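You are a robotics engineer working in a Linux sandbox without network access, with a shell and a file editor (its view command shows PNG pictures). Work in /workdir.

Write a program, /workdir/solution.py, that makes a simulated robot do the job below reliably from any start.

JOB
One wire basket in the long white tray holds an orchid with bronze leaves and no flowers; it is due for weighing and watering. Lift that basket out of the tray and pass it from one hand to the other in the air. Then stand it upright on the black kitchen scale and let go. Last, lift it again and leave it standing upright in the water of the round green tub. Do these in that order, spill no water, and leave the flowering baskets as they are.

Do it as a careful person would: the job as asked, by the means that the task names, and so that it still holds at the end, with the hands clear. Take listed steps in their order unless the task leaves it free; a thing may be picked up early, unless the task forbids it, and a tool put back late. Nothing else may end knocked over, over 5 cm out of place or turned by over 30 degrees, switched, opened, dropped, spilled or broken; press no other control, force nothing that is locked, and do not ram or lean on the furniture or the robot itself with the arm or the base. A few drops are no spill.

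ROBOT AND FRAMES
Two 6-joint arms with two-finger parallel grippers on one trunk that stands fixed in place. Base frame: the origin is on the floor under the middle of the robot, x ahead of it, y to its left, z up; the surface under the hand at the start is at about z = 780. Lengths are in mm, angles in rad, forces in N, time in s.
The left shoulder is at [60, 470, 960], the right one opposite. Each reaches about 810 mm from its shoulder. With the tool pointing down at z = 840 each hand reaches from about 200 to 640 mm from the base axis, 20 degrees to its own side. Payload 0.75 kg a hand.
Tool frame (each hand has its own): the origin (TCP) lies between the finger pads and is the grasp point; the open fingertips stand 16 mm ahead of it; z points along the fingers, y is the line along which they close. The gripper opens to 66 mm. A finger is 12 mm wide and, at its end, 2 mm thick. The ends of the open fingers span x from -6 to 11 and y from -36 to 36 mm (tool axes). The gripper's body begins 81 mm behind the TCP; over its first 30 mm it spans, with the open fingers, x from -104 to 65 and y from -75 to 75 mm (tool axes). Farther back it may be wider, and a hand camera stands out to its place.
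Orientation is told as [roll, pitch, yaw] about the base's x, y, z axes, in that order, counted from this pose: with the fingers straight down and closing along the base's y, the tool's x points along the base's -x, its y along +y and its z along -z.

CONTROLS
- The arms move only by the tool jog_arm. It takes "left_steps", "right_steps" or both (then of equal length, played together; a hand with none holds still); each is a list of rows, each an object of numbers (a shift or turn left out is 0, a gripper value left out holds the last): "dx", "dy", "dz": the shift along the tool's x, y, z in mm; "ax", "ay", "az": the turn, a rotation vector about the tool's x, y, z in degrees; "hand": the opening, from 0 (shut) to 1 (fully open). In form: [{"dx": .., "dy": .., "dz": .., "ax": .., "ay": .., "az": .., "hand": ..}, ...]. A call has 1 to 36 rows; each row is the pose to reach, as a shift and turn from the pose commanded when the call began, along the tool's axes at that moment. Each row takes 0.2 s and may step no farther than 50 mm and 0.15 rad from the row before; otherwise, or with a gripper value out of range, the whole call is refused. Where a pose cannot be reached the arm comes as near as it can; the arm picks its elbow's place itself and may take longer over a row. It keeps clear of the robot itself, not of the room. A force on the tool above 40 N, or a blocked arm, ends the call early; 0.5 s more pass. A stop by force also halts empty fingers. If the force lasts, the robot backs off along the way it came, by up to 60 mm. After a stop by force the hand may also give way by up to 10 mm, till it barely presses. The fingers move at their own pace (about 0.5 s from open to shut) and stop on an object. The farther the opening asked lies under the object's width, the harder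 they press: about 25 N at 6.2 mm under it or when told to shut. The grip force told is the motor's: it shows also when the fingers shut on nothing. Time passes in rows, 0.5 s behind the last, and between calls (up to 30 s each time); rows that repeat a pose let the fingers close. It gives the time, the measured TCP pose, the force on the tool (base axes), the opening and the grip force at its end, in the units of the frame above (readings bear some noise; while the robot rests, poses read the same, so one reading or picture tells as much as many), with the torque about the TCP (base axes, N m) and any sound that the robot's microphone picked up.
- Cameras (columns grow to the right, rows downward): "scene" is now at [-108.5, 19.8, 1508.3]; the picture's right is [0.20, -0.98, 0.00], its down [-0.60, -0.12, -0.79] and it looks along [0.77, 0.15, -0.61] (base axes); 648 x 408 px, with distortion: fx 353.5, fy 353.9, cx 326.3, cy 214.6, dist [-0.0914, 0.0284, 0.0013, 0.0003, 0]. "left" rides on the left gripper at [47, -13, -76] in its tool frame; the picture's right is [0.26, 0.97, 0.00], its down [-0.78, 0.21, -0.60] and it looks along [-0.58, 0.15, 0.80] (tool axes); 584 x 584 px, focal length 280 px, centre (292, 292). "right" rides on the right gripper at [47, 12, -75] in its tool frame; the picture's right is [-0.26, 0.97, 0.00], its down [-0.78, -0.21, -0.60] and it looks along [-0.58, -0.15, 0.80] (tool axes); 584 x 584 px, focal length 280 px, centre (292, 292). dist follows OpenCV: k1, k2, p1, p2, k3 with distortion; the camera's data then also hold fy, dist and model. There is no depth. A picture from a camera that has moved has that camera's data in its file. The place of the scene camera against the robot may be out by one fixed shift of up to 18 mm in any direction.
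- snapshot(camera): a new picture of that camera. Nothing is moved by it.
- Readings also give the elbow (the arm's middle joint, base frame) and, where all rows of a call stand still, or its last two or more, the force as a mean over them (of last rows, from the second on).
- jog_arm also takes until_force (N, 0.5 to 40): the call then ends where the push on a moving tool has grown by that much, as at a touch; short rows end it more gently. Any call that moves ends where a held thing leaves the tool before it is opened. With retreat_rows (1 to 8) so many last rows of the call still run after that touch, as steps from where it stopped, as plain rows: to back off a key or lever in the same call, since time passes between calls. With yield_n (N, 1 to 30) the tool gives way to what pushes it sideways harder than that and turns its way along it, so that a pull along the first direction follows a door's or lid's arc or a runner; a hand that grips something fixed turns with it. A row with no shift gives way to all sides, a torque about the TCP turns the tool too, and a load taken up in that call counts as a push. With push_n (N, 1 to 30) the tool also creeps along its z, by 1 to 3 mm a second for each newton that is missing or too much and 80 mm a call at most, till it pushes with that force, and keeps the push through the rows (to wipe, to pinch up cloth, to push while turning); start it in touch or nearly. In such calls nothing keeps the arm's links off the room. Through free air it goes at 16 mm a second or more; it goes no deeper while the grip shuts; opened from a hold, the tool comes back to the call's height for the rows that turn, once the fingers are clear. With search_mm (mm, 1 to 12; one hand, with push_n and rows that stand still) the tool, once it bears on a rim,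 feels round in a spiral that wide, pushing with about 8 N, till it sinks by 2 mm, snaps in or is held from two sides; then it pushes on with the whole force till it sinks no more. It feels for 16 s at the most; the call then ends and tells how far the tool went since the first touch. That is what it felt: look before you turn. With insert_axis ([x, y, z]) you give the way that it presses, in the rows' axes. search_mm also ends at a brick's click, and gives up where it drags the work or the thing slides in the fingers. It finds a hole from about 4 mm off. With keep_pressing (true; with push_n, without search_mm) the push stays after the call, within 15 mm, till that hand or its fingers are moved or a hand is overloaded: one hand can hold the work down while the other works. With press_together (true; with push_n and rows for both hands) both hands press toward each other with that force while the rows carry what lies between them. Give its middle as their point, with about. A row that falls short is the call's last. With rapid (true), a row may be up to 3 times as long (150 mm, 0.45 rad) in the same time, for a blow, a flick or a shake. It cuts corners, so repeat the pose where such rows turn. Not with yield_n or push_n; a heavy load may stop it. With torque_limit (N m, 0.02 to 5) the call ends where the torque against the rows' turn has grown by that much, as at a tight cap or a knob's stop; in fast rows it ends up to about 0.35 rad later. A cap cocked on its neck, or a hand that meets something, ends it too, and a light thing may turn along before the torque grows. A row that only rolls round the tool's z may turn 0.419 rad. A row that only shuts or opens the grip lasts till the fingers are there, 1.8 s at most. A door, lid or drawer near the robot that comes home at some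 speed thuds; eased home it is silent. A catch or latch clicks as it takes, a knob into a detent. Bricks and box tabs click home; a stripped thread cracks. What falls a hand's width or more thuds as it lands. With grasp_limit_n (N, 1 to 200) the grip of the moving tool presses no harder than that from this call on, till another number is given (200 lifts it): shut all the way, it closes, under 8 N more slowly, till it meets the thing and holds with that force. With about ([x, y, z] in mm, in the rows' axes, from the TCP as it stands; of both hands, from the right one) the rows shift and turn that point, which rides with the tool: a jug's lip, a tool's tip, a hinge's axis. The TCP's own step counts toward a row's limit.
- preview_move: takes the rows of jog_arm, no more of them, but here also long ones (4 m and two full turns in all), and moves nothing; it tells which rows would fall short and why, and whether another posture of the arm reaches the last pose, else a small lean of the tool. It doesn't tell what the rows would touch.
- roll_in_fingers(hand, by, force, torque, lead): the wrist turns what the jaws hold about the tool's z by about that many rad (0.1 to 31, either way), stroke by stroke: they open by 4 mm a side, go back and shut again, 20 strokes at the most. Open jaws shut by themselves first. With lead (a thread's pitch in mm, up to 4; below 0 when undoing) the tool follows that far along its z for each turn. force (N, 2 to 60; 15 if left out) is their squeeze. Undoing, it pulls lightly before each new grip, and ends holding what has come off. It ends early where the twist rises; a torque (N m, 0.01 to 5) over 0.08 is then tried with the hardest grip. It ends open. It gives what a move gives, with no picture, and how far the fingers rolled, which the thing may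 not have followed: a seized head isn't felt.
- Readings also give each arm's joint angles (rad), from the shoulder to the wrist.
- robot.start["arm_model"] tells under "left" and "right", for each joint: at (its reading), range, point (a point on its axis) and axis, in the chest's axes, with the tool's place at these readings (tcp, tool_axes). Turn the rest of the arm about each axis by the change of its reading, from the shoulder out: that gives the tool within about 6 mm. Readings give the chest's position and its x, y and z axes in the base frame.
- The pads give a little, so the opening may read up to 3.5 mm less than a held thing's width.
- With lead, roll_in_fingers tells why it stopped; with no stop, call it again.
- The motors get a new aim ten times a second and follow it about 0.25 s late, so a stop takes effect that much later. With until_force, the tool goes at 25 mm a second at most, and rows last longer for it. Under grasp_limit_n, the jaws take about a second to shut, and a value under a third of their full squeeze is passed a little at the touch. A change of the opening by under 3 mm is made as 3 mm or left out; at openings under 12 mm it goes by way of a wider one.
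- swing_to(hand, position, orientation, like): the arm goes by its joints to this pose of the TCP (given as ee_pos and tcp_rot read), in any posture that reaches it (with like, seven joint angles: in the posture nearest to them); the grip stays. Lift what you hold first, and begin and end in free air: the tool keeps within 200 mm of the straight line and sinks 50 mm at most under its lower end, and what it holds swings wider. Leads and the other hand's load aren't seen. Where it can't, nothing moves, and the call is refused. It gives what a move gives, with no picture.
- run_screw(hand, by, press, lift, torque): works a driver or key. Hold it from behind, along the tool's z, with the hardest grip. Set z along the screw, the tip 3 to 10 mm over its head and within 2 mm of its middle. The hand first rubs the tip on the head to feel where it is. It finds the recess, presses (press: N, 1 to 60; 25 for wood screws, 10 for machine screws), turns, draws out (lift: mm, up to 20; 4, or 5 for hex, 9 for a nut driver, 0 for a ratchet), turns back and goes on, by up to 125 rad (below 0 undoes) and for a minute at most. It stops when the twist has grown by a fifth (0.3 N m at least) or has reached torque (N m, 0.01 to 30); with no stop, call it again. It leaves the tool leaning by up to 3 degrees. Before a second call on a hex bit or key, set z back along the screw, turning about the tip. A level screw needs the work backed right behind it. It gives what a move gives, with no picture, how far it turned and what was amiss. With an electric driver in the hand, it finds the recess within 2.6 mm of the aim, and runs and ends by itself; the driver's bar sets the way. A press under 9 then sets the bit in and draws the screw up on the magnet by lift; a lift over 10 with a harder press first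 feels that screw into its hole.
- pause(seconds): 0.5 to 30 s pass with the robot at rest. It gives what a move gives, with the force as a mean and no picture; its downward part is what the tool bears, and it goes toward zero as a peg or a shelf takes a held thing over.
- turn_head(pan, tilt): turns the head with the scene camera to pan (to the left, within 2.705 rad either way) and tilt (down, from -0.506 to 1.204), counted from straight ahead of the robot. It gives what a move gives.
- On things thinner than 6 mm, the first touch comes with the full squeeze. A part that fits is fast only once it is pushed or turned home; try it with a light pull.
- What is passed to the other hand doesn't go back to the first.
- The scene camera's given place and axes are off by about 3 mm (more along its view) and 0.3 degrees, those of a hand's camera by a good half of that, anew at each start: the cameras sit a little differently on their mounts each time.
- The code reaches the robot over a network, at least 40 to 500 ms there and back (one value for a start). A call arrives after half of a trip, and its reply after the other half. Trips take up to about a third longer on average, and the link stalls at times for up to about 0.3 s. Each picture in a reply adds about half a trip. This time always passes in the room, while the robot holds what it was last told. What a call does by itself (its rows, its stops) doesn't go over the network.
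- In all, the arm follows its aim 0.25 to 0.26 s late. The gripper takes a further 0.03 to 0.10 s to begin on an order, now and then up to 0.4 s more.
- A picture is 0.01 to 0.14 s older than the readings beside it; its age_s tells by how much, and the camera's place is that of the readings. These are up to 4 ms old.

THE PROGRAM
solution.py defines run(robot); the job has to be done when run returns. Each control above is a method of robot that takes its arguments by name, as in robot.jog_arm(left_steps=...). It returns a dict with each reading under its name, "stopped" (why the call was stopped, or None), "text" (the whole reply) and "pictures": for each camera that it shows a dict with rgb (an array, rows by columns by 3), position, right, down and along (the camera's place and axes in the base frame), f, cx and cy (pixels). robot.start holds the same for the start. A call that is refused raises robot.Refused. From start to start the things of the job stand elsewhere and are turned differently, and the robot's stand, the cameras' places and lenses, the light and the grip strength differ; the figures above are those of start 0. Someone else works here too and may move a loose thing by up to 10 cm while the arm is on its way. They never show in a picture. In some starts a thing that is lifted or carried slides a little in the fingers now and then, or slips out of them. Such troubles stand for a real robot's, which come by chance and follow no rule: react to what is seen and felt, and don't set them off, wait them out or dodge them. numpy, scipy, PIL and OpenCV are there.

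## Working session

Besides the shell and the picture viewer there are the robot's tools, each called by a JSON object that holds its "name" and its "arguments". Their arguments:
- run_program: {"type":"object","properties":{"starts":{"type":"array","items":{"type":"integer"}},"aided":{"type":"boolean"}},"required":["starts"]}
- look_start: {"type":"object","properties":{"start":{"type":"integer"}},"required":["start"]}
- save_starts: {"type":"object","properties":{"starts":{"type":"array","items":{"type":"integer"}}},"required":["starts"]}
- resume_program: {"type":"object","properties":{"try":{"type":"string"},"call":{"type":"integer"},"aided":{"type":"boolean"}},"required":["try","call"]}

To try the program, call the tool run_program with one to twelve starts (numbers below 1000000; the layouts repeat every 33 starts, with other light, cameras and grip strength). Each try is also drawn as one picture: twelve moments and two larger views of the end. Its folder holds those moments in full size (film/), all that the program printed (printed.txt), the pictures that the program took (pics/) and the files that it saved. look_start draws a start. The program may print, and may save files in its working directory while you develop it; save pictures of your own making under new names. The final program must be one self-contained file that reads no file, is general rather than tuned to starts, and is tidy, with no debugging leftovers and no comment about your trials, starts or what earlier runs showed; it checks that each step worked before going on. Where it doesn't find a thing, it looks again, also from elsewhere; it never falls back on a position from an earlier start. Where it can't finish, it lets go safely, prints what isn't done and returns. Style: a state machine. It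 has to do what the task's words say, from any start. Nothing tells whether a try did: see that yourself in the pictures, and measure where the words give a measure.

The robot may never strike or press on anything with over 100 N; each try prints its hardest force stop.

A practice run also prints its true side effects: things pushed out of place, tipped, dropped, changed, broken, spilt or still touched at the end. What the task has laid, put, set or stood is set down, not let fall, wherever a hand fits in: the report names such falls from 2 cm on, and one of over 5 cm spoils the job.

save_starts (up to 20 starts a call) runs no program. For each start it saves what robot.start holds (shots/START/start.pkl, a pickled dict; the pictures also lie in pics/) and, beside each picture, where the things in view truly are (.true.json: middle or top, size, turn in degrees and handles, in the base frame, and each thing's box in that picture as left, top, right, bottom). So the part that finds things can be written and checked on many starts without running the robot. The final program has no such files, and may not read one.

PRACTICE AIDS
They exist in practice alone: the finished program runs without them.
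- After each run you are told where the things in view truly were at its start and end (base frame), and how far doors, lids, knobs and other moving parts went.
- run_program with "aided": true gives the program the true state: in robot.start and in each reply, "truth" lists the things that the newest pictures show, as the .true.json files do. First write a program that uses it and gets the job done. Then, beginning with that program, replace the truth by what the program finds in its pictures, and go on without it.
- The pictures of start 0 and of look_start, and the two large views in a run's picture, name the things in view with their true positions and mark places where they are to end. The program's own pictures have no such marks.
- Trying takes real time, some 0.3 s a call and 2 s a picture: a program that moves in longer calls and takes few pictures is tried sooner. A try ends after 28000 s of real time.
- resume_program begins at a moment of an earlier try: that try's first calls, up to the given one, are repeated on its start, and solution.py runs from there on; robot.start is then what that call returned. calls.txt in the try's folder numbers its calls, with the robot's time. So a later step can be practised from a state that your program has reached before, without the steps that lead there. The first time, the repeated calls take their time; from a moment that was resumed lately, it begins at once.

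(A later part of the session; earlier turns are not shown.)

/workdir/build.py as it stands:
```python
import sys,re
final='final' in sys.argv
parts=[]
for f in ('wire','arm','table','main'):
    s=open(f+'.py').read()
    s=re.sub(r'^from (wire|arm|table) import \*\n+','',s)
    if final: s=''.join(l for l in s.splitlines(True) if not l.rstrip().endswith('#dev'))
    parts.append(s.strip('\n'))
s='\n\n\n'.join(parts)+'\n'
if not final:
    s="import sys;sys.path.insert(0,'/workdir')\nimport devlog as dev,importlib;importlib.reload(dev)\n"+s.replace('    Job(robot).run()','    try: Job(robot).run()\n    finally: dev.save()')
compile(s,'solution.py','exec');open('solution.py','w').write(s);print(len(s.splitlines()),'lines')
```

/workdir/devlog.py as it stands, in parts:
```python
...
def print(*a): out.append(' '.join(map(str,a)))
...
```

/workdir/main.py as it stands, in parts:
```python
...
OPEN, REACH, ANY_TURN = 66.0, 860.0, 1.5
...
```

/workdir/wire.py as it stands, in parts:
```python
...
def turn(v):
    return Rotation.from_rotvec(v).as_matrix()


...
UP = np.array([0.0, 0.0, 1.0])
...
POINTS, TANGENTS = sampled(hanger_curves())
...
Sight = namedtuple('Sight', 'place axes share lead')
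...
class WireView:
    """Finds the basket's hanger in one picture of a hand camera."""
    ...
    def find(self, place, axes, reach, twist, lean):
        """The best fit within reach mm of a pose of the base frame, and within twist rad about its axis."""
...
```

View /workdir/v/a1.png

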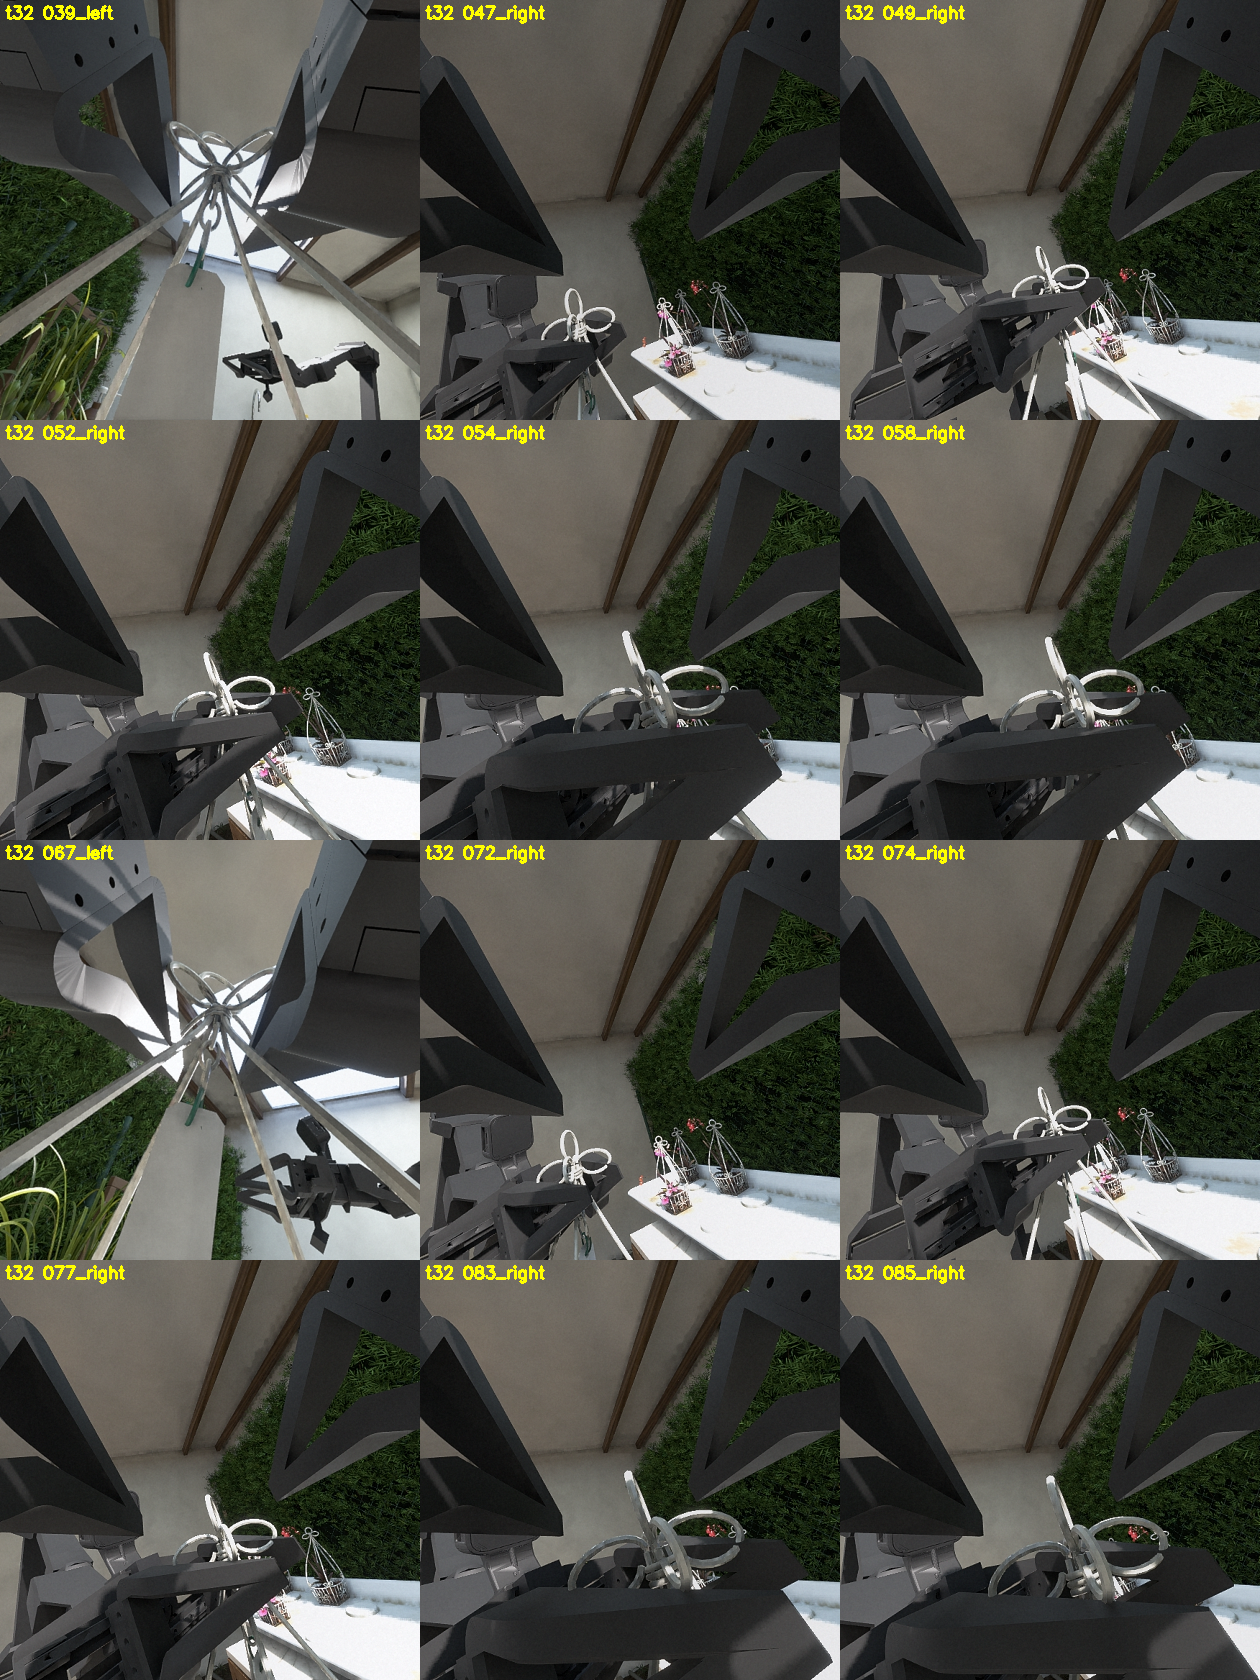

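View /workdir/v/a2.png

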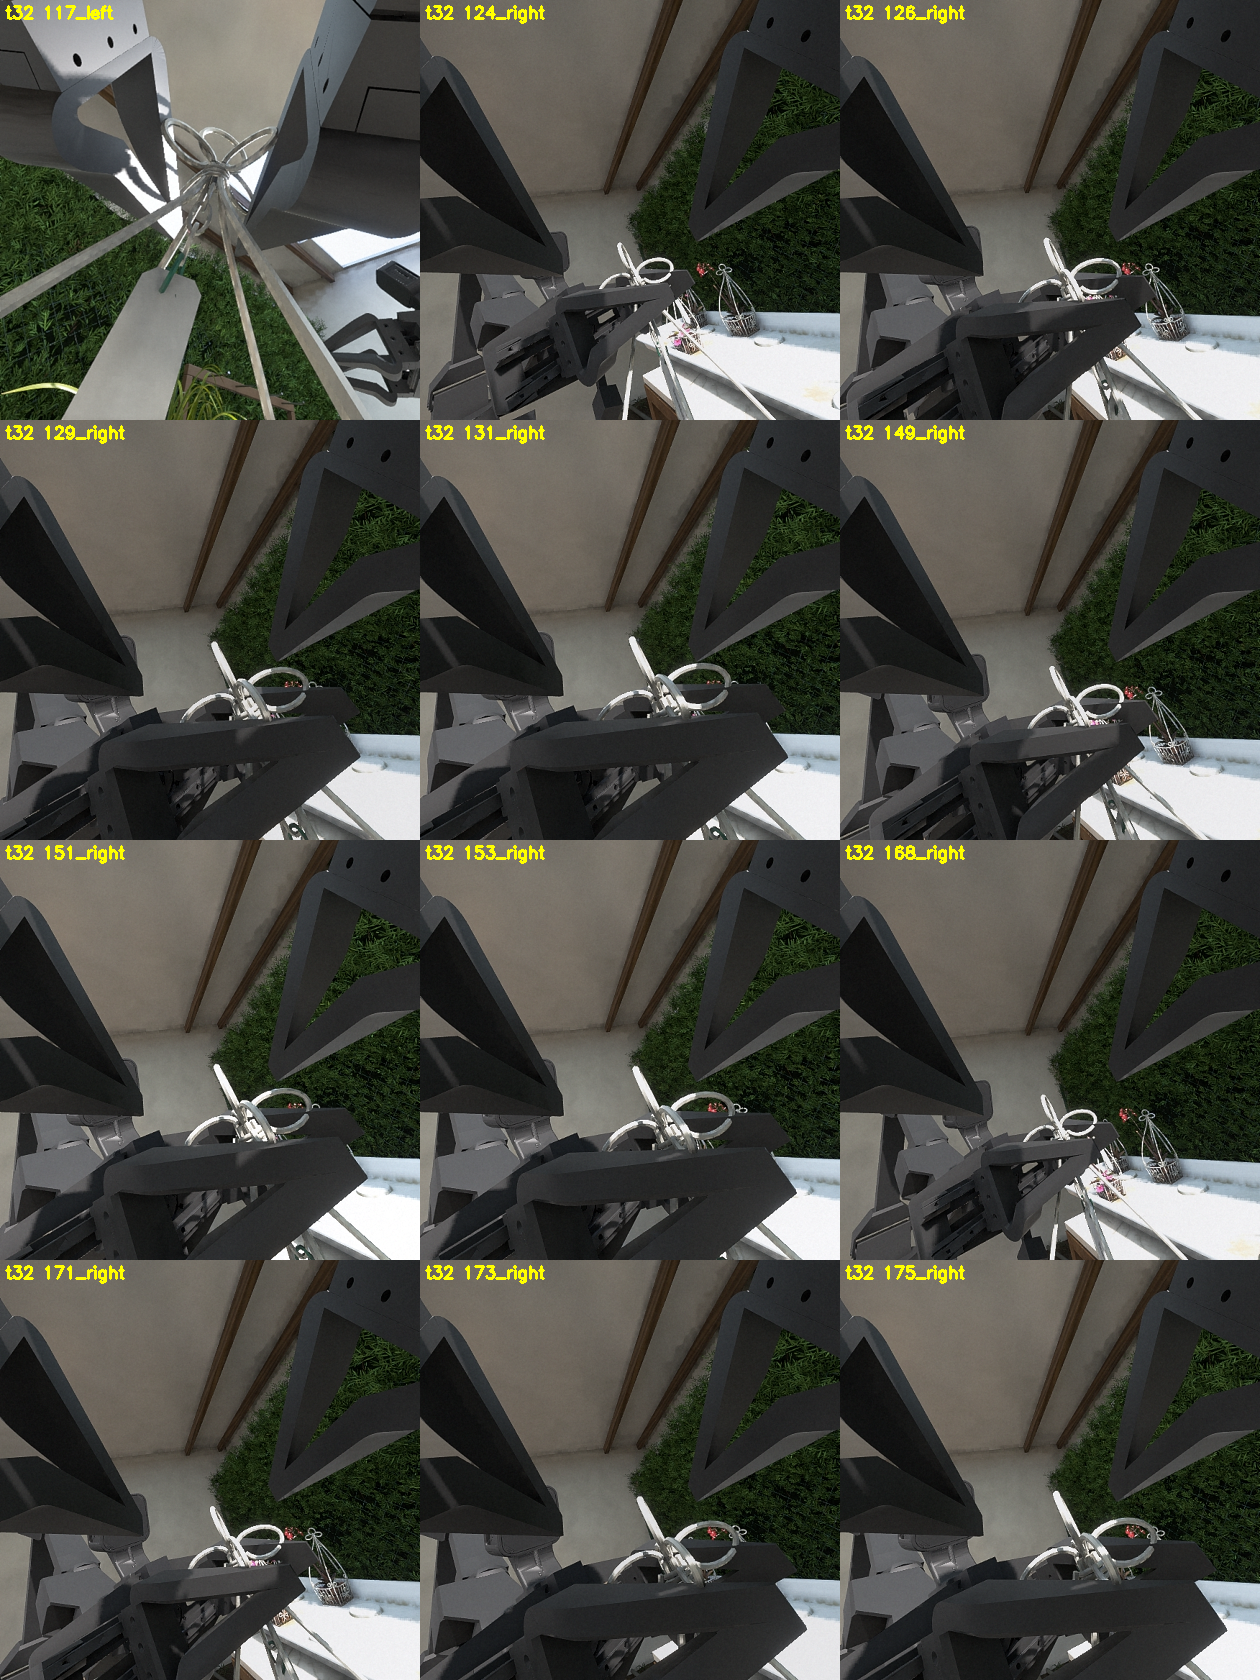

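```bash
cd /workdir; cat runs/034_start32/pics/058_right.json; echo; cat devlog.py; echo ----; cat brief.py; echo ----; cat show.py; echo; grep -n "#dev" *.py | grep -v "^solution\|^final\|^build" | cut -c1-220; ls runs | tr '\n' ' ' | cut -c1-3000; nproc
```

```text
{"position": [294.9, -91.0, 1073.5], "right": [-0.9408, 0.2285, 0.25], "down": [0.1409, -0.4071, 0.9024], "along": [0.308, 0.8843, 0.3509], "f": 279.5, "cx": 292.0, "cy": 292.0, "age_s": 0.035}
import pickle,numpy as np
np.set_printoptions(precision=1,suppress=True,linewidth=170)
log=[];moves=[];G={};out=[]
def print(*a): out.append(' '.join(map(str,a)))
def bear(v): return np.degrees(np.arctan2(v[1],v[0]))
def strip(d): return {a:b for a,b in d.items() if a not in('pictures','truth')}
def thing(now,n):
    t=[t for t in now.get('truth') or [] if t['name']==n]
    return t[0] if t else None
def tb(now):
    b=thing(now,'bronze wing basket')
    if not b: return ''
    return f" TRUE {np.array(b['handles'][0])} yaw {b['yaw']+45:.0f} tilt {b['tilt']} foot {b['foot_top_z'][0]:.0f}"
def called(link,name,kw):
    now=link.now;moves.append((name,kw,strip(now)))
    if name=='snapshot': log.append(dict(cam=kw['camera'],tag=G.get('state',''),pic=now['pictures'][kw['camera']],truth=now.get('truth'),r=strip(now),call=len(moves)))
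    snd=[l for l in now['text'].split('\n') if 'sound' in l]
    if now['stopped'] or snd: print('!!',len(moves),name,(now['stopped'] or '')[:90],snd)
def state(job,s):
    G['state']=s.__name__;n=job.bot.now
    print(f"== {s.__name__} t={n['time']:.0f} call {len(moves)} gaps {n['left_finger_gap']} {n['right_finger_gap']} N {n['left_gripper_force']} {n['right_gripper_force']}")
def found(job,name,f,view):
    now=job.bot.now;t=thing(now,{'scale':'kitchen scale pan','tub':'soak tub'}.get(name,'bronze wing basket'))
    t=t and np.array(t.get('top') or t['centre'])
    print(f' [{len(log)-1}] found',name,f,' '.join('%.2f'%x for x in np.ravel(getattr(view,'score',0))),'' if t is None or f is None else f'err {(f-t)[:2]}',tb(now) if name!='basket' else '')
    log[-1]['found']=(name,f)
def seen(job,A,S,ok,prior):
    log[-1]['fit']=tuple(S);log[-1]['prior']=prior;p,R=A.pose()
    print(f' [{len(log)-1}] {A.side[0].upper()} {"ok" if ok else "NO"} %.2f %.0f'%(S.share,S.lead),S.place,'d%.0f'%np.linalg.norm(S.place-prior[0]),'tool',R.T@(S.place-p),'yaw %.0f'%bear(S.axes[:,0]),'up',S.axes[:2,2]*57.3,'head %.0f'%bear(R[:,2]),'gap',A.gap(),tb(job.bot.now))
def note(job,text): print(' ',text,G.pop('low',''))
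def lowered(A,b): G['low']=G.get('low','')+' %.0f'%b
def save():
    open('dev.txt','w').write('\n'.join(out)+'\n');pickle.dump((log,moves),open('log.pkl','wb'))
class Replay:
    """Answers the first n calls from a logged run, then goes to the robot."""
    def __init__(s,robot,run,n):
        s.r,s.n,s.i=robot,n,0;s.log,s.moves=pickle.load(open(f'/workdir/runs/{run}/log.pkl','rb'));s.Refused=robot.Refused
        s.start=dict(s.log[0]['r']);st=pickle.load(open(f'/workdir/shots/{run.split("start")[1]}/start.pkl','rb'));s.start={**s.start,**st}
    def __getattr__(s,name):
        def f(**kw):
            s.i+=1
            if s.i>s.n: return getattr(s.r,name)(**kw)
            n,k,r=s.moves[s.i-1];assert n==name,(s.i,n,name);r=dict(r)
            for l in s.log:
                if l['call']==s.i: r['pictures']={l['cam']:l['pic']};r['truth']=l['truth']
            return r
        return f
def flexed(A,*a):
    n=A.bot.now;p,R=A.pose();print('  flex',np.degrees(a).round(),p.round(),np.degrees(A.joints())[[1,3,5]].round(),'dip %.0f'%np.degrees(-np.arcsin(R[2,2])),'F',np.round(n[A.side+'_contact_force']),'tau',A.strain())
----
import sys,glob,re
for d in sorted(glob.glob(f'runs/{sys.argv[1]}*')):
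    print('#',d)
    for l in open(d+'/dev.txt'):
        if re.search(sys.argv[2] if len(sys.argv)>2 else r'!!|TROUBLE| NO |pinch|touched|middle|found rim|None',l): print(re.sub(r'\s+',' ',l.replace('[ ','[')).replace('. ',' ').replace('.]',']').strip()[:165])
----
import sys,glob;sys.path.insert(0,'/workdir')
from wire import *
import pickle
log,moves=pickle.load(open(glob.glob(f'runs/{sys.argv[1]}/log.pkl')[0],'rb'))
idx=[int(a) for a in sys.argv[2:]]
if not idx: print([(i,l['cam'][0],l['tag']) for i,l in enumerate(log)]);sys.exit()
ims=[]
for i in idx:
    l=log[i];pic=l['pic'];im=pic['rgb'][:,:,::-1].copy()
    if 'fit' in l:
        p,R=l['fit'][:2];P=(POINTS@R.T+p-pic['position'])@np.array([pic['right'],pic['down'],pic['along']]).T;u=P[:,:2]/P[:,2:]*pic['f']+292
        for x,y in u: cv2.circle(im,(int(x+.5),int(y+.5)),1,(0,0,255),-1)
    if l['cam']!='scene': im=im[::-1,::-1].copy()
    else: im=np.pad(im[:,32:616],((88,88),(0,0),(0,0)))
    cv2.putText(im,f"{i} {l['cam']} {l['tag']} "+('%.2f'%l['fit'][2] if 'fit' in l else ''),(5,20),0,.6,(0,255,255),2);ims.append(im)
n=3 if len(ims)!=4 else 2
while len(ims)%n and len(ims)>n: ims.append(ims[0]*0)
cv2.imwrite('v/a.png',np.vstack([np.hstack(ims[i:i+n]) for i in range(0,len(ims),n)]))

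arm.py:225:        dev.flexed(self, shoulder, elbow, waist, yaw) #dev
arm.py:253:            dev.lowered(self, heights[-2] - heights[-1]) #dev
dev_build.py:461:        dev.flexed(self, shoulder, elbow, waist, yaw) #dev
dev_build.py:489:            dev.lowered(self, heights[-2] - heights[-1]) #dev
dev_build.py:575:        self.score = score #dev
dev_build.py:590:        self.score = score, share #dev
dev_build.py:609:        self.score = best #dev
dev_build.py:620:        self.dbg = score.copy(); self.scores = [] #dev
dev_build.py:622:            self.scores.append(score.max()) #dev
dev_build.py:671:        dev.called(self, control, arguments) #dev
dev_build.py:701:            dev.state(self, state) #dev
dev_build.py:706:                dev.note(self, f'TROUBLE {trouble}') #dev
dev_build.py:719:            dev.found(self, name, found, view) #dev
dev_build.py:769:        dev.seen(self, arm, sight, seen, (old.place, old.axes, reach, ANY_TURN if voting else twist, lean)) #dev
dev_build.py:804:        dev.found(self, 'rim', foot, view) #dev
dev_build.py:871:        dev.note(self, f'touched {touched} at {self.foot()[2] - z:.1f} shift {self.shift}') #dev
dev_build.py:1075:        dev.note(self, f'off the middle {self.foot() - self.shift - self.tub} lean {np.degrees(lean):.1f}') #dev
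e1.py:67:        self.score = score #dev
e2.py:13:        dev.found(self, 'rim', foot, view) #dev
e3.py:43:        dev.note(self, f'empty {self.right.empty_squeeze}') #dev
e3.py:73:        self.place_in(self.right, pinch); self.track(self.right, 35, 0.4, 0.15); dev.note(self, f'pinch {pinch[0]} now {self.in_axes(self.right)[0]} gap {self.right.gap()} rose {self.right.pose()[0][2] - p[2]:.0
main.py:30:        dev.called(self, control, arguments) #dev
main.py:60:            dev.state(self, state) #dev
main.py:65:                dev.note(self, f'TROUBLE {trouble}') #dev
main.py:78:            dev.found(self, name, found, view) #dev
main.py:128:        dev.seen(self, arm, sight, seen, (old.place, old.axes, reach, ANY_TURN if voting else twist, lean)) #dev
main.py:163:        dev.found(self, 'rim', foot, view) #dev
main.py:230:        dev.note(self, f'touched {touched} at {self.foot()[2] - z:.1f} shift {self.shift}') #dev
main.py:434:        dev.note(self, f'off the middle {self.foot() - self.shift - self.tub} lean {np.degrees(lean):.1f}') #dev
table.py:74:        self.score = score #dev
table.py:89:        self.score = score, share #dev
table.py:108:        self.score = best #dev
table.py:119:        self.dbg = score.copy(); self.scores = [] #dev
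table.py:121:            self.scores.append(score.max()) #dev
002_start0 003_start16 003_start7 003_start9 004_start0 005_start0 006_start18 007_start18 008_start18 009_start18 010_start18 011_start0 011_start7 012_start0 012_start3 012_start9 013_start1 013_start2 013_start4 013_start5 014_start10 014_start11 014_start12 014_start13 014_start6 014_start8 015_start10 015_start14 015_start15 015_start16 015_start17 015_start18 015_start19 015_start8 016_start19 017_start19 018_start19 018_start41 018_start51 018_start52 019_start33 019_start34 019_start35 019_start36 019_start37 019_start38 019_start39 019_start40 020_start35 020_start42 020_start44 020_start45 021_start43 021_start46 021_start47 021_start48 023_start101 023_start111 023_start113 023_start114 023_start115 023_start116 024_start102 024_start104 024_start106 024_start108 025_start66 025_start67 025_start68 025_start69 025_start70 025_start71 026_start72 026_start73 026_start74 026_start75 026_start76 026_start77 026_start78 026_start79 026_start80 026_start81 026_start82 026_start83 027_start75 028_start74 029_start74 029_start75 029_start78 029_start84 029_start85 029_start99 030_start85 031_start85 032_start100 032_start118 032_start151 032_start85 033_start20 033_start21 033_start22 033_start23 033_start24 033_start25 034_start26 034_start27 034_start28 034_start29 034_start30 034_start31 034_start32 
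2
```

```bash
cd /workdir && cp solution.py final_v2.py && mkdir -p bak4 && cp wire.py arm.py table.py main.py bak4/ && cat > off.py <<'E'
import sys,json,glob,numpy as np,cv2
sys.path.insert(0,'/workdir')
from wire import *
from PIL import Image
np.set_printoptions(precision=1,suppress=True,linewidth=170)
CAM={'right':([47,12,-75],[[-0.26,0.97,0],[-0.78,-0.21,-0.60],[-0.58,-0.15,0.80]]),'left':([47,-13,-76],[[0.26,0.97,0],[-0.78,0.21,-0.60],[-0.58,0.15,0.80]])}
def load(run,n):
    f=glob.glob(f'runs/{run}/pics/{n:03d}_*.png')[0]
    pic=json.load(open(f[:-4]+'.json'));pic['rgb']=np.array(Image.open(f).convert('RGB'))
    side='right' if 'right' in f else 'left'
    e,A=map(np.array,CAM[side]);u,_,v=np.linalg.svd(A);A=u@v
    C=np.array([pic['right'],pic['down'],pic['along']]);R=C.T@A
    return pic,(np.array(pic['position'])-R@e,R)
def draw(pic,S,label='',crop=True):
    k=3;im=cv2.resize(pic['rgb'][:,:,::-1],None,fx=k,fy=k,interpolation=cv2.INTER_CUBIC)
    C=np.array([pic['right'],pic['down'],pic['along']])
    P=(POINTS@S[1].T+S[0]-pic['position'])@C.T;u=(P[:,:2]/P[:,2:]*pic['f']+292+.5)*k
    for x,y in u: cv2.circle(im,(int(x),int(y)),2,(0,0,255),-1)
    c=(S[0]-pic['position'])@C.T;c=((c[:2]/c[2]*pic['f']+292)*k).astype(int)
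    im=np.pad(im,((420,420),(420,420),(0,0)))[c[1]:c[1]+840,c[0]:c[0]+840][::-1,::-1]
    im=cv2.resize(im,(560,560),interpolation=cv2.INTER_AREA)
    cv2.putText(im,label,(5,20),0,.6,(0,255,255),2);return im
def sheet(ims,n=3,name='v/a.png'):
    ims=list(ims)
    while len(ims)%n and len(ims)>n: ims.append(ims[0]*0)
    cv2.imwrite(name,np.vstack([np.hstack(ims[i:i+n]) for i in range(0,len(ims),n)]))
E
cat > t32.py <<'E'
from off import *
run='034_start32';ims=[]
for seq in ([47,49,52,54,58],[72,74,77,83,85],[121,124,126,129,131],[144,147,149,151,153],[166,168,171,173,175]):
    pic,(p,R)=load(run,seq[0]);h=np.arctan2(R[1,2],R[0,2]);d=np.array([np.cos(h),np.sin(h),0])
    S=Sight(p+136*d-32*UP,turn(UP*(h+0.2)),0,0)
    for n,reach in zip(seq,(80,25,15,10,10)):
        pic,(p,R)=load(run,n);V=WireView(pic,(p,R),66)
        S=V.find(S.place,S.axes,reach,ANY_TURN if n==seq[0] else 0.3,0.15)
        print(n,'%.2f %.0f'%(S.share,S.lead),S.place,'tool',R.T@(S.place-p),'dist %.0f'%np.linalg.norm(S.place-V.place),'yaw %.0f'%np.degrees(np.arctan2(S.axes[1,0],S.axes[0,0])),'up',S.axes[:2,2]*57.3,'tcp',p)
        if n in seq[2:]: ims.append(draw(pic,S,str(n)))
    print()
sheet(ims[:9]);sheet(ims[9:],name='v/b.png')
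E
python3 t32.py
```

```text
Traceback (most recent call last):
  File "/workdir/t32.py", line 8, in <module>
    S=V.find(S.place,S.axes,reach,ANY_TURN if n==seq[0] else 0.3,0.15)
                                  ^^^^^^^^
NameError: name 'ANY_TURN' is not defined. Did you mean: 'RING_TURN'?
```

View /workdir/v/a.png

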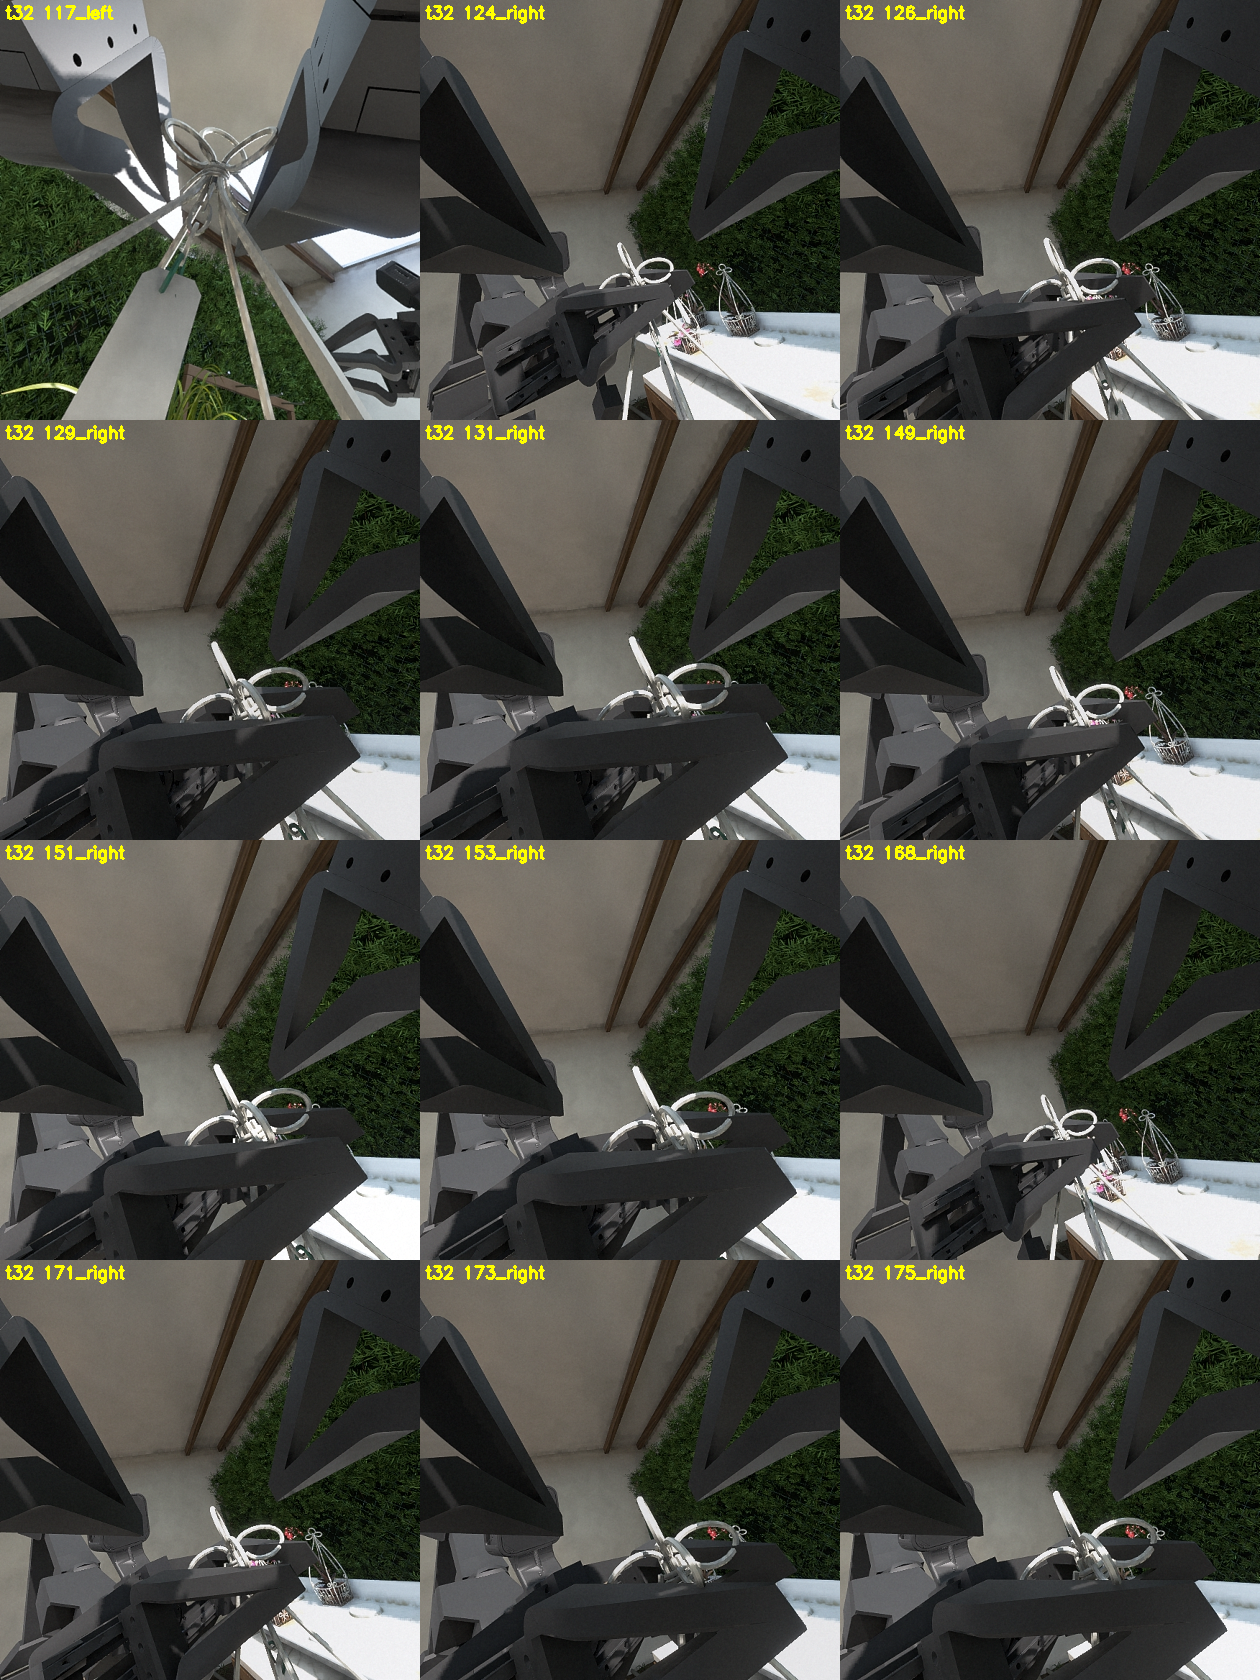

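```bash
cd /workdir && sed -i 's/ANY_TURN/1.5/' t32.py && python3 t32.py
```

```text
47 0.57 5 [ 321.4  -17.4 1063.1] tool [ 21.2  45.8 110. ] dist 190 yaw 77 up [-2.3  3.8] tcp [ 349.2 -124.5 1112.3]
49 0.55 18 [ 321.3  -11.9 1065.7] tool [ 8.6 -0.6 79.7] dist 160 yaw 73 up [-3.4  1.8] tcp [ 308.1  -85.5 1094.7]
52 0.48 12 [ 324.3   -8.9 1067.1] tool [20.4 -5.5 41.5] dist 121 yaw 72 up [-2.6  1.7] tcp [ 312.8  -42.3 1097.6]
54 0.41 8 [ 324.2  -12.7 1066.7] tool [33.9 -2.  -0.2] dist 77 yaw 80 up [-5.  -2.6] tcp [ 324.    -3.5 1099.4]
58 0.41 8 [ 323.5  -13.  1066.3] tool [32.7 -2.8  5.8] dist 83 yaw 79 up [-4.1 -0. ] tcp [ 321.2   -9.7 1099.5]

72 0.58 4 [ 319.5  -16.5 1061.3] tool [ 21.9  48.7 108.2] dist 189 yaw 78 up [-2.1  4.6] tcp [ 349.4 -122.4 1110.8]
74 0.53 17 [ 318.4  -13.1 1064.3] tool [10.9 -1.3 75.9] dist 156 yaw 78 up [-2.7  3.9] tcp [ 304.5  -82.1 1094.8]
77 0.47 12 [ 320.2  -11.  1065.2] tool [23.6 -4.6 36.9] dist 116 yaw 77 up [-2.   4.8] tcp [ 310.3  -39.3 1097.5]
83 0.39 7 [ 322.5  -10.9 1064.4] tool [38.5 -1.8 -7.5] dist 69 yaw 80 up [-1.3  5.4] tcp [ 324.1    6.4 1099.6]
85 0.45 8 [ 322.7  -11.1 1064.6] tool [40.5 -1.7 -7.2] dist 69 yaw 81 up [-0.6  7.5] tcp [ 323.7    6.5 1101.8]

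121 0.55 5 [ 319.5  -19.4 1046.6] tool [ 32.4  54.1 113.5] dist 194 yaw 78 up [-8.   3.5] tcp [ 354.7 -128.4 1107.6]
124 0.52 17 [ 318.7  -14.2 1050.7] tool [ 8.8 -5.1 72.9] dist 154 yaw 77 up [-9.  2.] tcp [ 301.6  -80.2 1078.3]
126 0.41 10 [ 319.   -16.6 1051. ] tool [27.9 -5.2 30.7] dist 109 yaw 80 up [-10.4  -1.4] tcp [ 309.9  -37.6 1086. ]
129 0.39 9 [ 320.8  -10.1 1050.9] tool [32.2 -7.5 12.5] dist 91 yaw 66 up [-12.9  -4.9] tcp [ 312.8  -12.4 1085.3]
131 0.39 8 [ 321.7  -13.  1050.6] tool [32.9 -7.6  5.6] dist 84 yaw 79 up [-10.5  -3.8] tcp [ 314.7   -8.6 1083.9]

144 0.55 4 [ 317.1  -13.9 1054.2] tool [ 27.5  53.4 116.9] dist 197 yaw 78 up [-8.7  5.7] tcp [ 351.  -127.1 1111.8]
147 0.46 16 [ 314.1  -13.7 1058. ] tool [14.4 -5.2 76.6] dist 156 yaw 67 up [-10.1   5.4] tcp [ 296.8  -81.8 1091.9]
149 0.45 11 [ 313.7  -15.6 1058.1] tool [30.6 -7.1 36. ] dist 114 yaw 75 up [-11.8   2.7] tcp [ 302.2  -41.  1096.9]
151 0.42 10 [ 318.4  -10.  1058.6] tool [34.  -9.8  9.9] dist 89 yaw 79 up [-11.7  -3. ] tcp [ 308.7   -9.  1094. ]
153 0.43 10 [ 318.7   -9.7 1058.2] tool [36.2 -8.7  8.2] dist 86 yaw 79 up [-11.3  -2.4] tcp [ 310.3   -6.5 1095.3]

166 0.54 3 [ 316.6  -18.  1057.1] tool [ 30.3  56.5 115.3] dist 196 yaw 78 up [-8.9  4.5] tcp [ 352.7 -129.8 1117.1]
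168 0.50 15 [ 315.5  -14.9 1061.1] tool [16.5 -5.7 77.8] dist 157 yaw 78 up [-9.9  3.1] tcp [ 296.8  -83.4 1097.5]
171 0.45 12 [ 316.4  -15.3 1061.7] tool [29.6 -9.1 39.2] dist 117 yaw 80 up [-11.1  -0. ] tcp [ 302.1  -43.6 1100.3]
173 0.46 11 [ 319.2  -11.5 1061.5] tool [ 39.5 -10.2  11.9] dist 90 yaw 78 up [-10.6  -0. ] tcp [ 309.3  -10.9 1102.9]
175 0.41 9 [ 318.8  -12.6 1061.2] tool [38.9 -7.7  7.2] dist 85 yaw 79 up [-10.7  -0.9] tcp [ 311.5   -7.8 1100.6]
```

```bash
cd /workdir && python3 build.py && cat > takes.py <<'E'
import sys,glob,pickle,numpy as np
np.set_printoptions(precision=0,suppress=True,linewidth=170)
for d in sorted(glob.glob('runs/0[12]*')+glob.glob('runs/03*')):
    try: log,moves=pickle.load(open(d+'/log.pkl','rb'))
    except Exception: continue
    seq=[l for l in log if l['tag']=='take' and 'fit' in l and l['cam']=='right']
    if not seq or int(d[5:8])<19: continue
    last=seq[-1]['fit'][0] if len(seq)<=6 else seq[4]['fit'][0]
    out=[]
    for l in seq[:5]:
        f=l['fit'];ray=f[0]-np.array(l['pic']['position']);ray/=np.linalg.norm(ray)
        out.append('%5.1f/%.2f'%((f[0]-last)@ray,f[2]))
    print(d[5:].ljust(14),len(seq),' '.join(out))
E
python3 takes.py
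```

```text
1120 lines
019_start33    5  -4.5/0.79  -3.5/0.64  -2.2/0.49  -1.2/0.42   0.0/0.37
019_start34    21  -4.6/0.67  -0.8/0.57  -1.7/0.54   0.2/0.50   0.0/0.50
019_start35    5  -5.1/0.66  -4.3/0.60  -2.5/0.46   0.6/0.44   0.0/0.42
019_start36    5  -4.2/0.57  -2.3/0.58   0.6/0.46   1.0/0.44   0.0/0.41
019_start37    5  -8.0/0.56  -2.6/0.58  -3.9/0.52   9.0/0.42   0.0/0.48
019_start38    5  -5.0/0.72  -3.6/0.60  -2.7/0.51   0.0/0.40   0.0/0.38
019_start39    5  -5.2/0.59  -2.3/0.61   0.3/0.55  -0.4/0.45   0.0/0.42
019_start40    5  -5.0/0.65  -3.1/0.63  -0.7/0.50   0.2/0.41   0.0/0.41
020_start42    5  -4.3/0.55  -3.5/0.58  -3.7/0.52   0.1/0.52   0.0/0.46
020_start44    5  -4.8/0.54  -2.9/0.51  -1.7/0.53  -0.4/0.47   0.0/0.46
020_start45    5  -6.6/0.52  -4.1/0.55  -2.1/0.49  -1.6/0.46   0.0/0.45
021_start43    5  -6.7/0.58  -4.6/0.54  -2.5/0.54  -0.7/0.53   0.0/0.50
021_start46    5  -4.1/0.64  -0.1/0.60  -1.2/0.49   0.3/0.42   0.0/0.42
021_start47    5  -5.7/0.61  -1.6/0.53   0.4/0.49  -1.0/0.41   0.0/0.45
021_start48    5  -7.1/0.53  -2.6/0.55  -4.0/0.44  -0.1/0.51   0.0/0.46
023_start101   10  -5.4/0.63  -4.7/0.63  -2.7/0.47  -0.7/0.38   0.0/0.37
023_start111   10  -7.1/0.58  -3.5/0.55  -0.3/0.42   0.2/0.43   0.0/0.41
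023_start113   5  -5.1/0.60  -4.9/0.52  -2.2/0.45   0.3/0.39   0.0/0.42
023_start114   5  -4.5/0.61  -3.0/0.60  -0.0/0.51  -0.2/0.50   0.0/0.46
023_start115   5  -9.5/0.55  -2.7/0.69  -0.5/0.49  -0.2/0.50   0.0/0.48
023_start116   5  -4.5/0.62  -1.7/0.52   1.1/0.45   0.3/0.47   0.0/0.51
024_start102   10  -3.9/0.58  -2.4/0.54   3.2/0.43   0.8/0.41   0.0/0.47
024_start104   10  -4.1/0.73  -2.2/0.59  -1.5/0.56  -1.1/0.44   0.0/0.46
024_start106   10  -6.0/0.66  -2.7/0.63   0.0/0.53  -1.0/0.44   0.0/0.44
024_start108   10  -3.8/0.64  -2.1/0.56  -2.0/0.50   0.2/0.52   0.0/0.53
029_start74    5  -5.1/0.62  -4.2/0.60  -0.1/0.51   0.8/0.55   0.0/0.52
029_start75    5  -4.4/0.53  -3.3/0.50  -1.9/0.49  -0.1/0.48   0.0/0.43
029_start78    5  -8.5/0.62  -4.4/0.59   0.8/0.53  -0.8/0.52   0.0/0.51
029_start84    5  -5.0/0.75  -5.0/0.64  -2.8/0.55  -0.1/0.51   0.0/0.47
029_start85    40  -2.9/0.71  -0.5/0.65  -1.7/0.46  -0.3/0.40   0.0/0.50
029_start99    5  -4.6/0.76  -3.3/0.64   2.2/0.49  -0.9/0.43   0.0/0.45
032_start100   5  -5.0/0.67  -4.6/0.63  -1.5/0.53  -1.2/0.40   0.0/0.40
032_start118   5  -7.2/0.74  -3.1/0.69  -0.4/0.53  -0.8/0.55   0.0/0.49
032_start151   5  -7.5/0.76  -3.7/0.69  -0.9/0.53  -0.2/0.45   0.0/0.46
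032_start85    6  11.5/0.66  -6.6/0.73  -2.8/0.69   0.1/0.50   0.7/0.51
```

{"name": "run_program", "arguments": {"starts": [32], "aided": true}}

```text
start 32: the program ran to its end; ended at 192 s after 122 calls; force stops 0; side effects: none; picture: runs/035_start32/film.png
truly, at the start (base frame, mm): bronze wing basket middle [751.0, 296.0, 914.0], turned 47.0 degrees; kitchen scale pan top [378.0, 20.0, 798.0], turned -90.0 degrees; soak tub top [480.0, -200.0, 784.0], turned -90.0 degrees; kitchen scale tare button middle [274.0, -35.0, 799.0], slid to -0.0 (shut 0.0, open 2.0); kitchen scale middle [360.0, 20.0, 789.0], turned -90.0 degrees; soaking tub middle [480.0, -200.0, 831.0], turned -90.0 degrees; feed meter middle [530.0, 86.0, 788.0], turned -90.0 degrees; long orchid leaf middle [657.0, -294.0, 927.0], turned to -0.0 degrees (shut -60.0, open 70.0); long orchid leaf middle [689.0, -261.0, 938.0], turned to 0.0 degrees (shut -60.0, open 70.0); long orchid leaf middle [747.0, -189.0, 1049.0], turned to -0.0 degrees (shut -60.0, open 70.0); long orchid leaf middle [708.0, -280.0, 945.0], turned to 0.0 degrees (shut -60.0, open 70.0); long orchid leaf middle [725.0, -246.0, 938.0], turned to 0.0 degrees (shut -60.0, open 70.0); lava stone middle [668.0, 667.0, 829.0], turned -105.0 degrees; long orchid leaf middle [726.0, -289.0, 943.0], turned to 0.1 degrees (shut -60.0, open 70.0); lava stone middle [670.0, 640.0, 829.0], turned 85.0 degrees; rose skirt label middle [710.0, 621.0, 930.0], turned to -0.0 degrees (shut -35.0, open 50.0)
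truly, at the end (base frame, mm): bronze wing basket middle [473.0, -201.0, 913.0], turned 46.0 degrees; kitchen scale pan top [378.0, 20.0, 798.0], turned -90.0 degrees; soak tub top [480.0, -200.0, 784.0], turned -90.0 degrees; bronze wing label middle [478.0, -193.0, 927.0], turned to -1.7 degrees (shut -35.0, open 50.0); long orchid leaf middle [657.0, -294.0, 927.0], turned to -0.0 degrees (shut -60.0, open 70.0); soaking tub middle [480.0, -200.0, 831.0], turned -90.0 degrees; bronze wing orchid middle [475.0, -198.0, 848.0], turned 49.0 degrees; long orchid leaf middle [689.0, -261.0, 938.0], turned to 0.0 degrees (shut -60.0, open 70.0); long orchid leaf middle [708.0, -280.0, 945.0], turned to 0.0 degrees (shut -60.0, open 70.0); long orchid leaf middle [747.0, -189.0, 1049.0], turned to -0.0 degrees (shut -60.0, open 70.0); long orchid leaf middle [726.0, -289.0, 943.0], turned to 0.1 degrees (shut -60.0, open 70.0); long orchid leaf middle [725.0, -246.0, 938.0], turned to 0.0 degrees (shut -60.0, open 70.0); spiral notebook middle [380.0, -496.0, 787.0], turned -90.0 degrees; long orchid leaf middle [779.0, -200.0, 1000.0], turned to 0.0 degrees (shut -60.0, open 70.0); long orchid leaf middle [783.0, -179.0, 1003.0], turned to 0.0 degrees (shut -60.0, open 70.0); long orchid leaf middle [816.0, -237.0, 1083.0], turned to -0.0 degrees (shut -60.0, open 70.0)
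truly, parts that move: kitchen scale tare button slides from 0 (shut) to 2 (open) mm: -0 at the start, -0 to -0 on the way, -0 at the end; long orchid leaf turns from -60 (shut) to 70 (open) degrees: -0 at the start, -0 to -0 on the way, -0 at the end; long orchid leaf turns from -60 (shut) to 70 (open) degrees: 0 at the start, 0 to 0 on the way, 0 at the end; long orchid leaf turns from -60 (shut) to 70 (open) degrees: -0 at the start, -0 to -0 on the way, -0 at the end; long orchid leaf turns from -60 (shut) to 70 (open) degrees: 0 at the start, 0 to 0 on the way, 0 at the end; long orchid leaf turns from -60 (shut) to 70 (open) degrees: 0 at the start, 0 to 0 on the way, 0 at the end; long orchid leaf turns from -60 (shut) to 70 (open) degrees: 0.1 at the start, 0.1 to 0.1 on the way, 0.1 at the end; rose skirt label turns from -35 (shut) to 50 (open) degrees: -0 at the start, -0 to -0 on the way, -0 at the end
The basket has been passed, weighed and stands in the tub.
```

```bash
cd /workdir && cp final_v2.py solution.py && sed -n '/== present/,/== withdraw/p' runs/035_start32/dev.txt | cut -c1-230; python3 - <<'E'
import pickle,numpy as np
log,moves=pickle.load(open('/workdir/runs/035_start32/log.pkl','rb'))
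for i,(n,kw,r) in enumerate(moves):
    if n=='jog_arm' and any('hand' in s for s in kw.get('right_steps',[])+kw.get('left_steps',[])): print(i+1,list(kw),r['left_finger_gap'],r['right_finger_gap'],r['right_gripper_force'],r['right_ee_pos'])
l=[l for l in log if l['tag']=='take'][-1]
print([t for t in l['truth'] if t['name']=='bronze wing basket'])
E
```

```text
== present t=66 call 34 gaps 29.8 65.9 N 33.1 0.0
 [10] L ok 0.51 16 [ 586.2  251.9 1125.9] d3 tool [-15.8   0.3 -11.7] yaw 42 up [6.5 6.6] head -90 gap 29.8  TRUE [ 565.  228. 1103.] yaw 39 tilt 5 foot 877
== take t=76 call 39 gaps 28.8 65.9 N 32.9 0.1
 [11] R ok 0.63 5 [ 321.3  -18.3 1060.6] d61 tool [ 23.4  49.4 111.8] yaw 80 up [-3.7  4.8] head 80 gap 65.9  TRUE [ 342.  -16. 1071.] yaw 78 tilt 3 foot 844
 [12] R ok 0.54 18 [ 320.2  -14.  1063.8] d5 tool [10.9 -1.8 77.6] yaw 78 up [-3.5  4.9] head 80 gap 65.9  TRUE [ 341.  -16. 1070.] yaw 78 tilt 3 foot 843
 [13] R ok 0.47 13 [ 321.8  -13.8 1064.7] d2 tool [22.1 -3.5 36.5] yaw 81 up [-4.6  1.7] head 80 gap 65.9  TRUE [ 341.  -16. 1069.] yaw 78 tilt 3 foot 843
 [14] R ok 0.49 12 [ 323.5  -11.8 1064.3] d3 tool [31.7 -4.2  6. ] yaw 81 up [-5.  -0.7] head 80 gap 65.9  TRUE [ 341.  -16. 1069.] yaw 78 tilt 3 foot 842
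 [15] R ok 0.45 10 [ 323.3  -12.7 1063.9] d1 tool [33.5 -2.8  3.8] yaw 82 up [-4.9  0.5] head 80 gap 65.9  TRUE [ 341.  -16. 1068.] yaw 78 tilt 3 foot 842
== hand_over t=96 call 51 gaps 28.3 4.2 N 32.8 33.2
== withdraw t=98 call 52 gaps 65.9 2.1 N 0.0 32.9
24 ['left_steps'] 29.8 65.9 0.0 [442.0, -291.4, 1119.7]
51 ['right_steps'] 28.3 4.2 33.2 [323.9, -8.2, 1097.5]
52 ['left_steps'] 65.9 2.1 32.9 [324.0, -7.6, 1094.2]
68 ['right_steps'] 65.9 65.9 0.0 [365.8, 39.5, 1049.0]
82 ['right_steps'] 65.9 20.4 6.4 [370.0, 53.5, 1011.7]
115 ['right_steps'] 65.9 65.9 0.1 [470.5, -177.6, 991.2]
[{'name': 'bronze wing basket', 'centre': [336.0, -20.0, 974.0], 'size': [104.0, 104.0, 259.0], 'yaw': 33.0, 'tilt': 3, 'foot_top_z': [842.0, 1107.0], 'handles': [[341.0, -16.0, 1068.0]]}]
```

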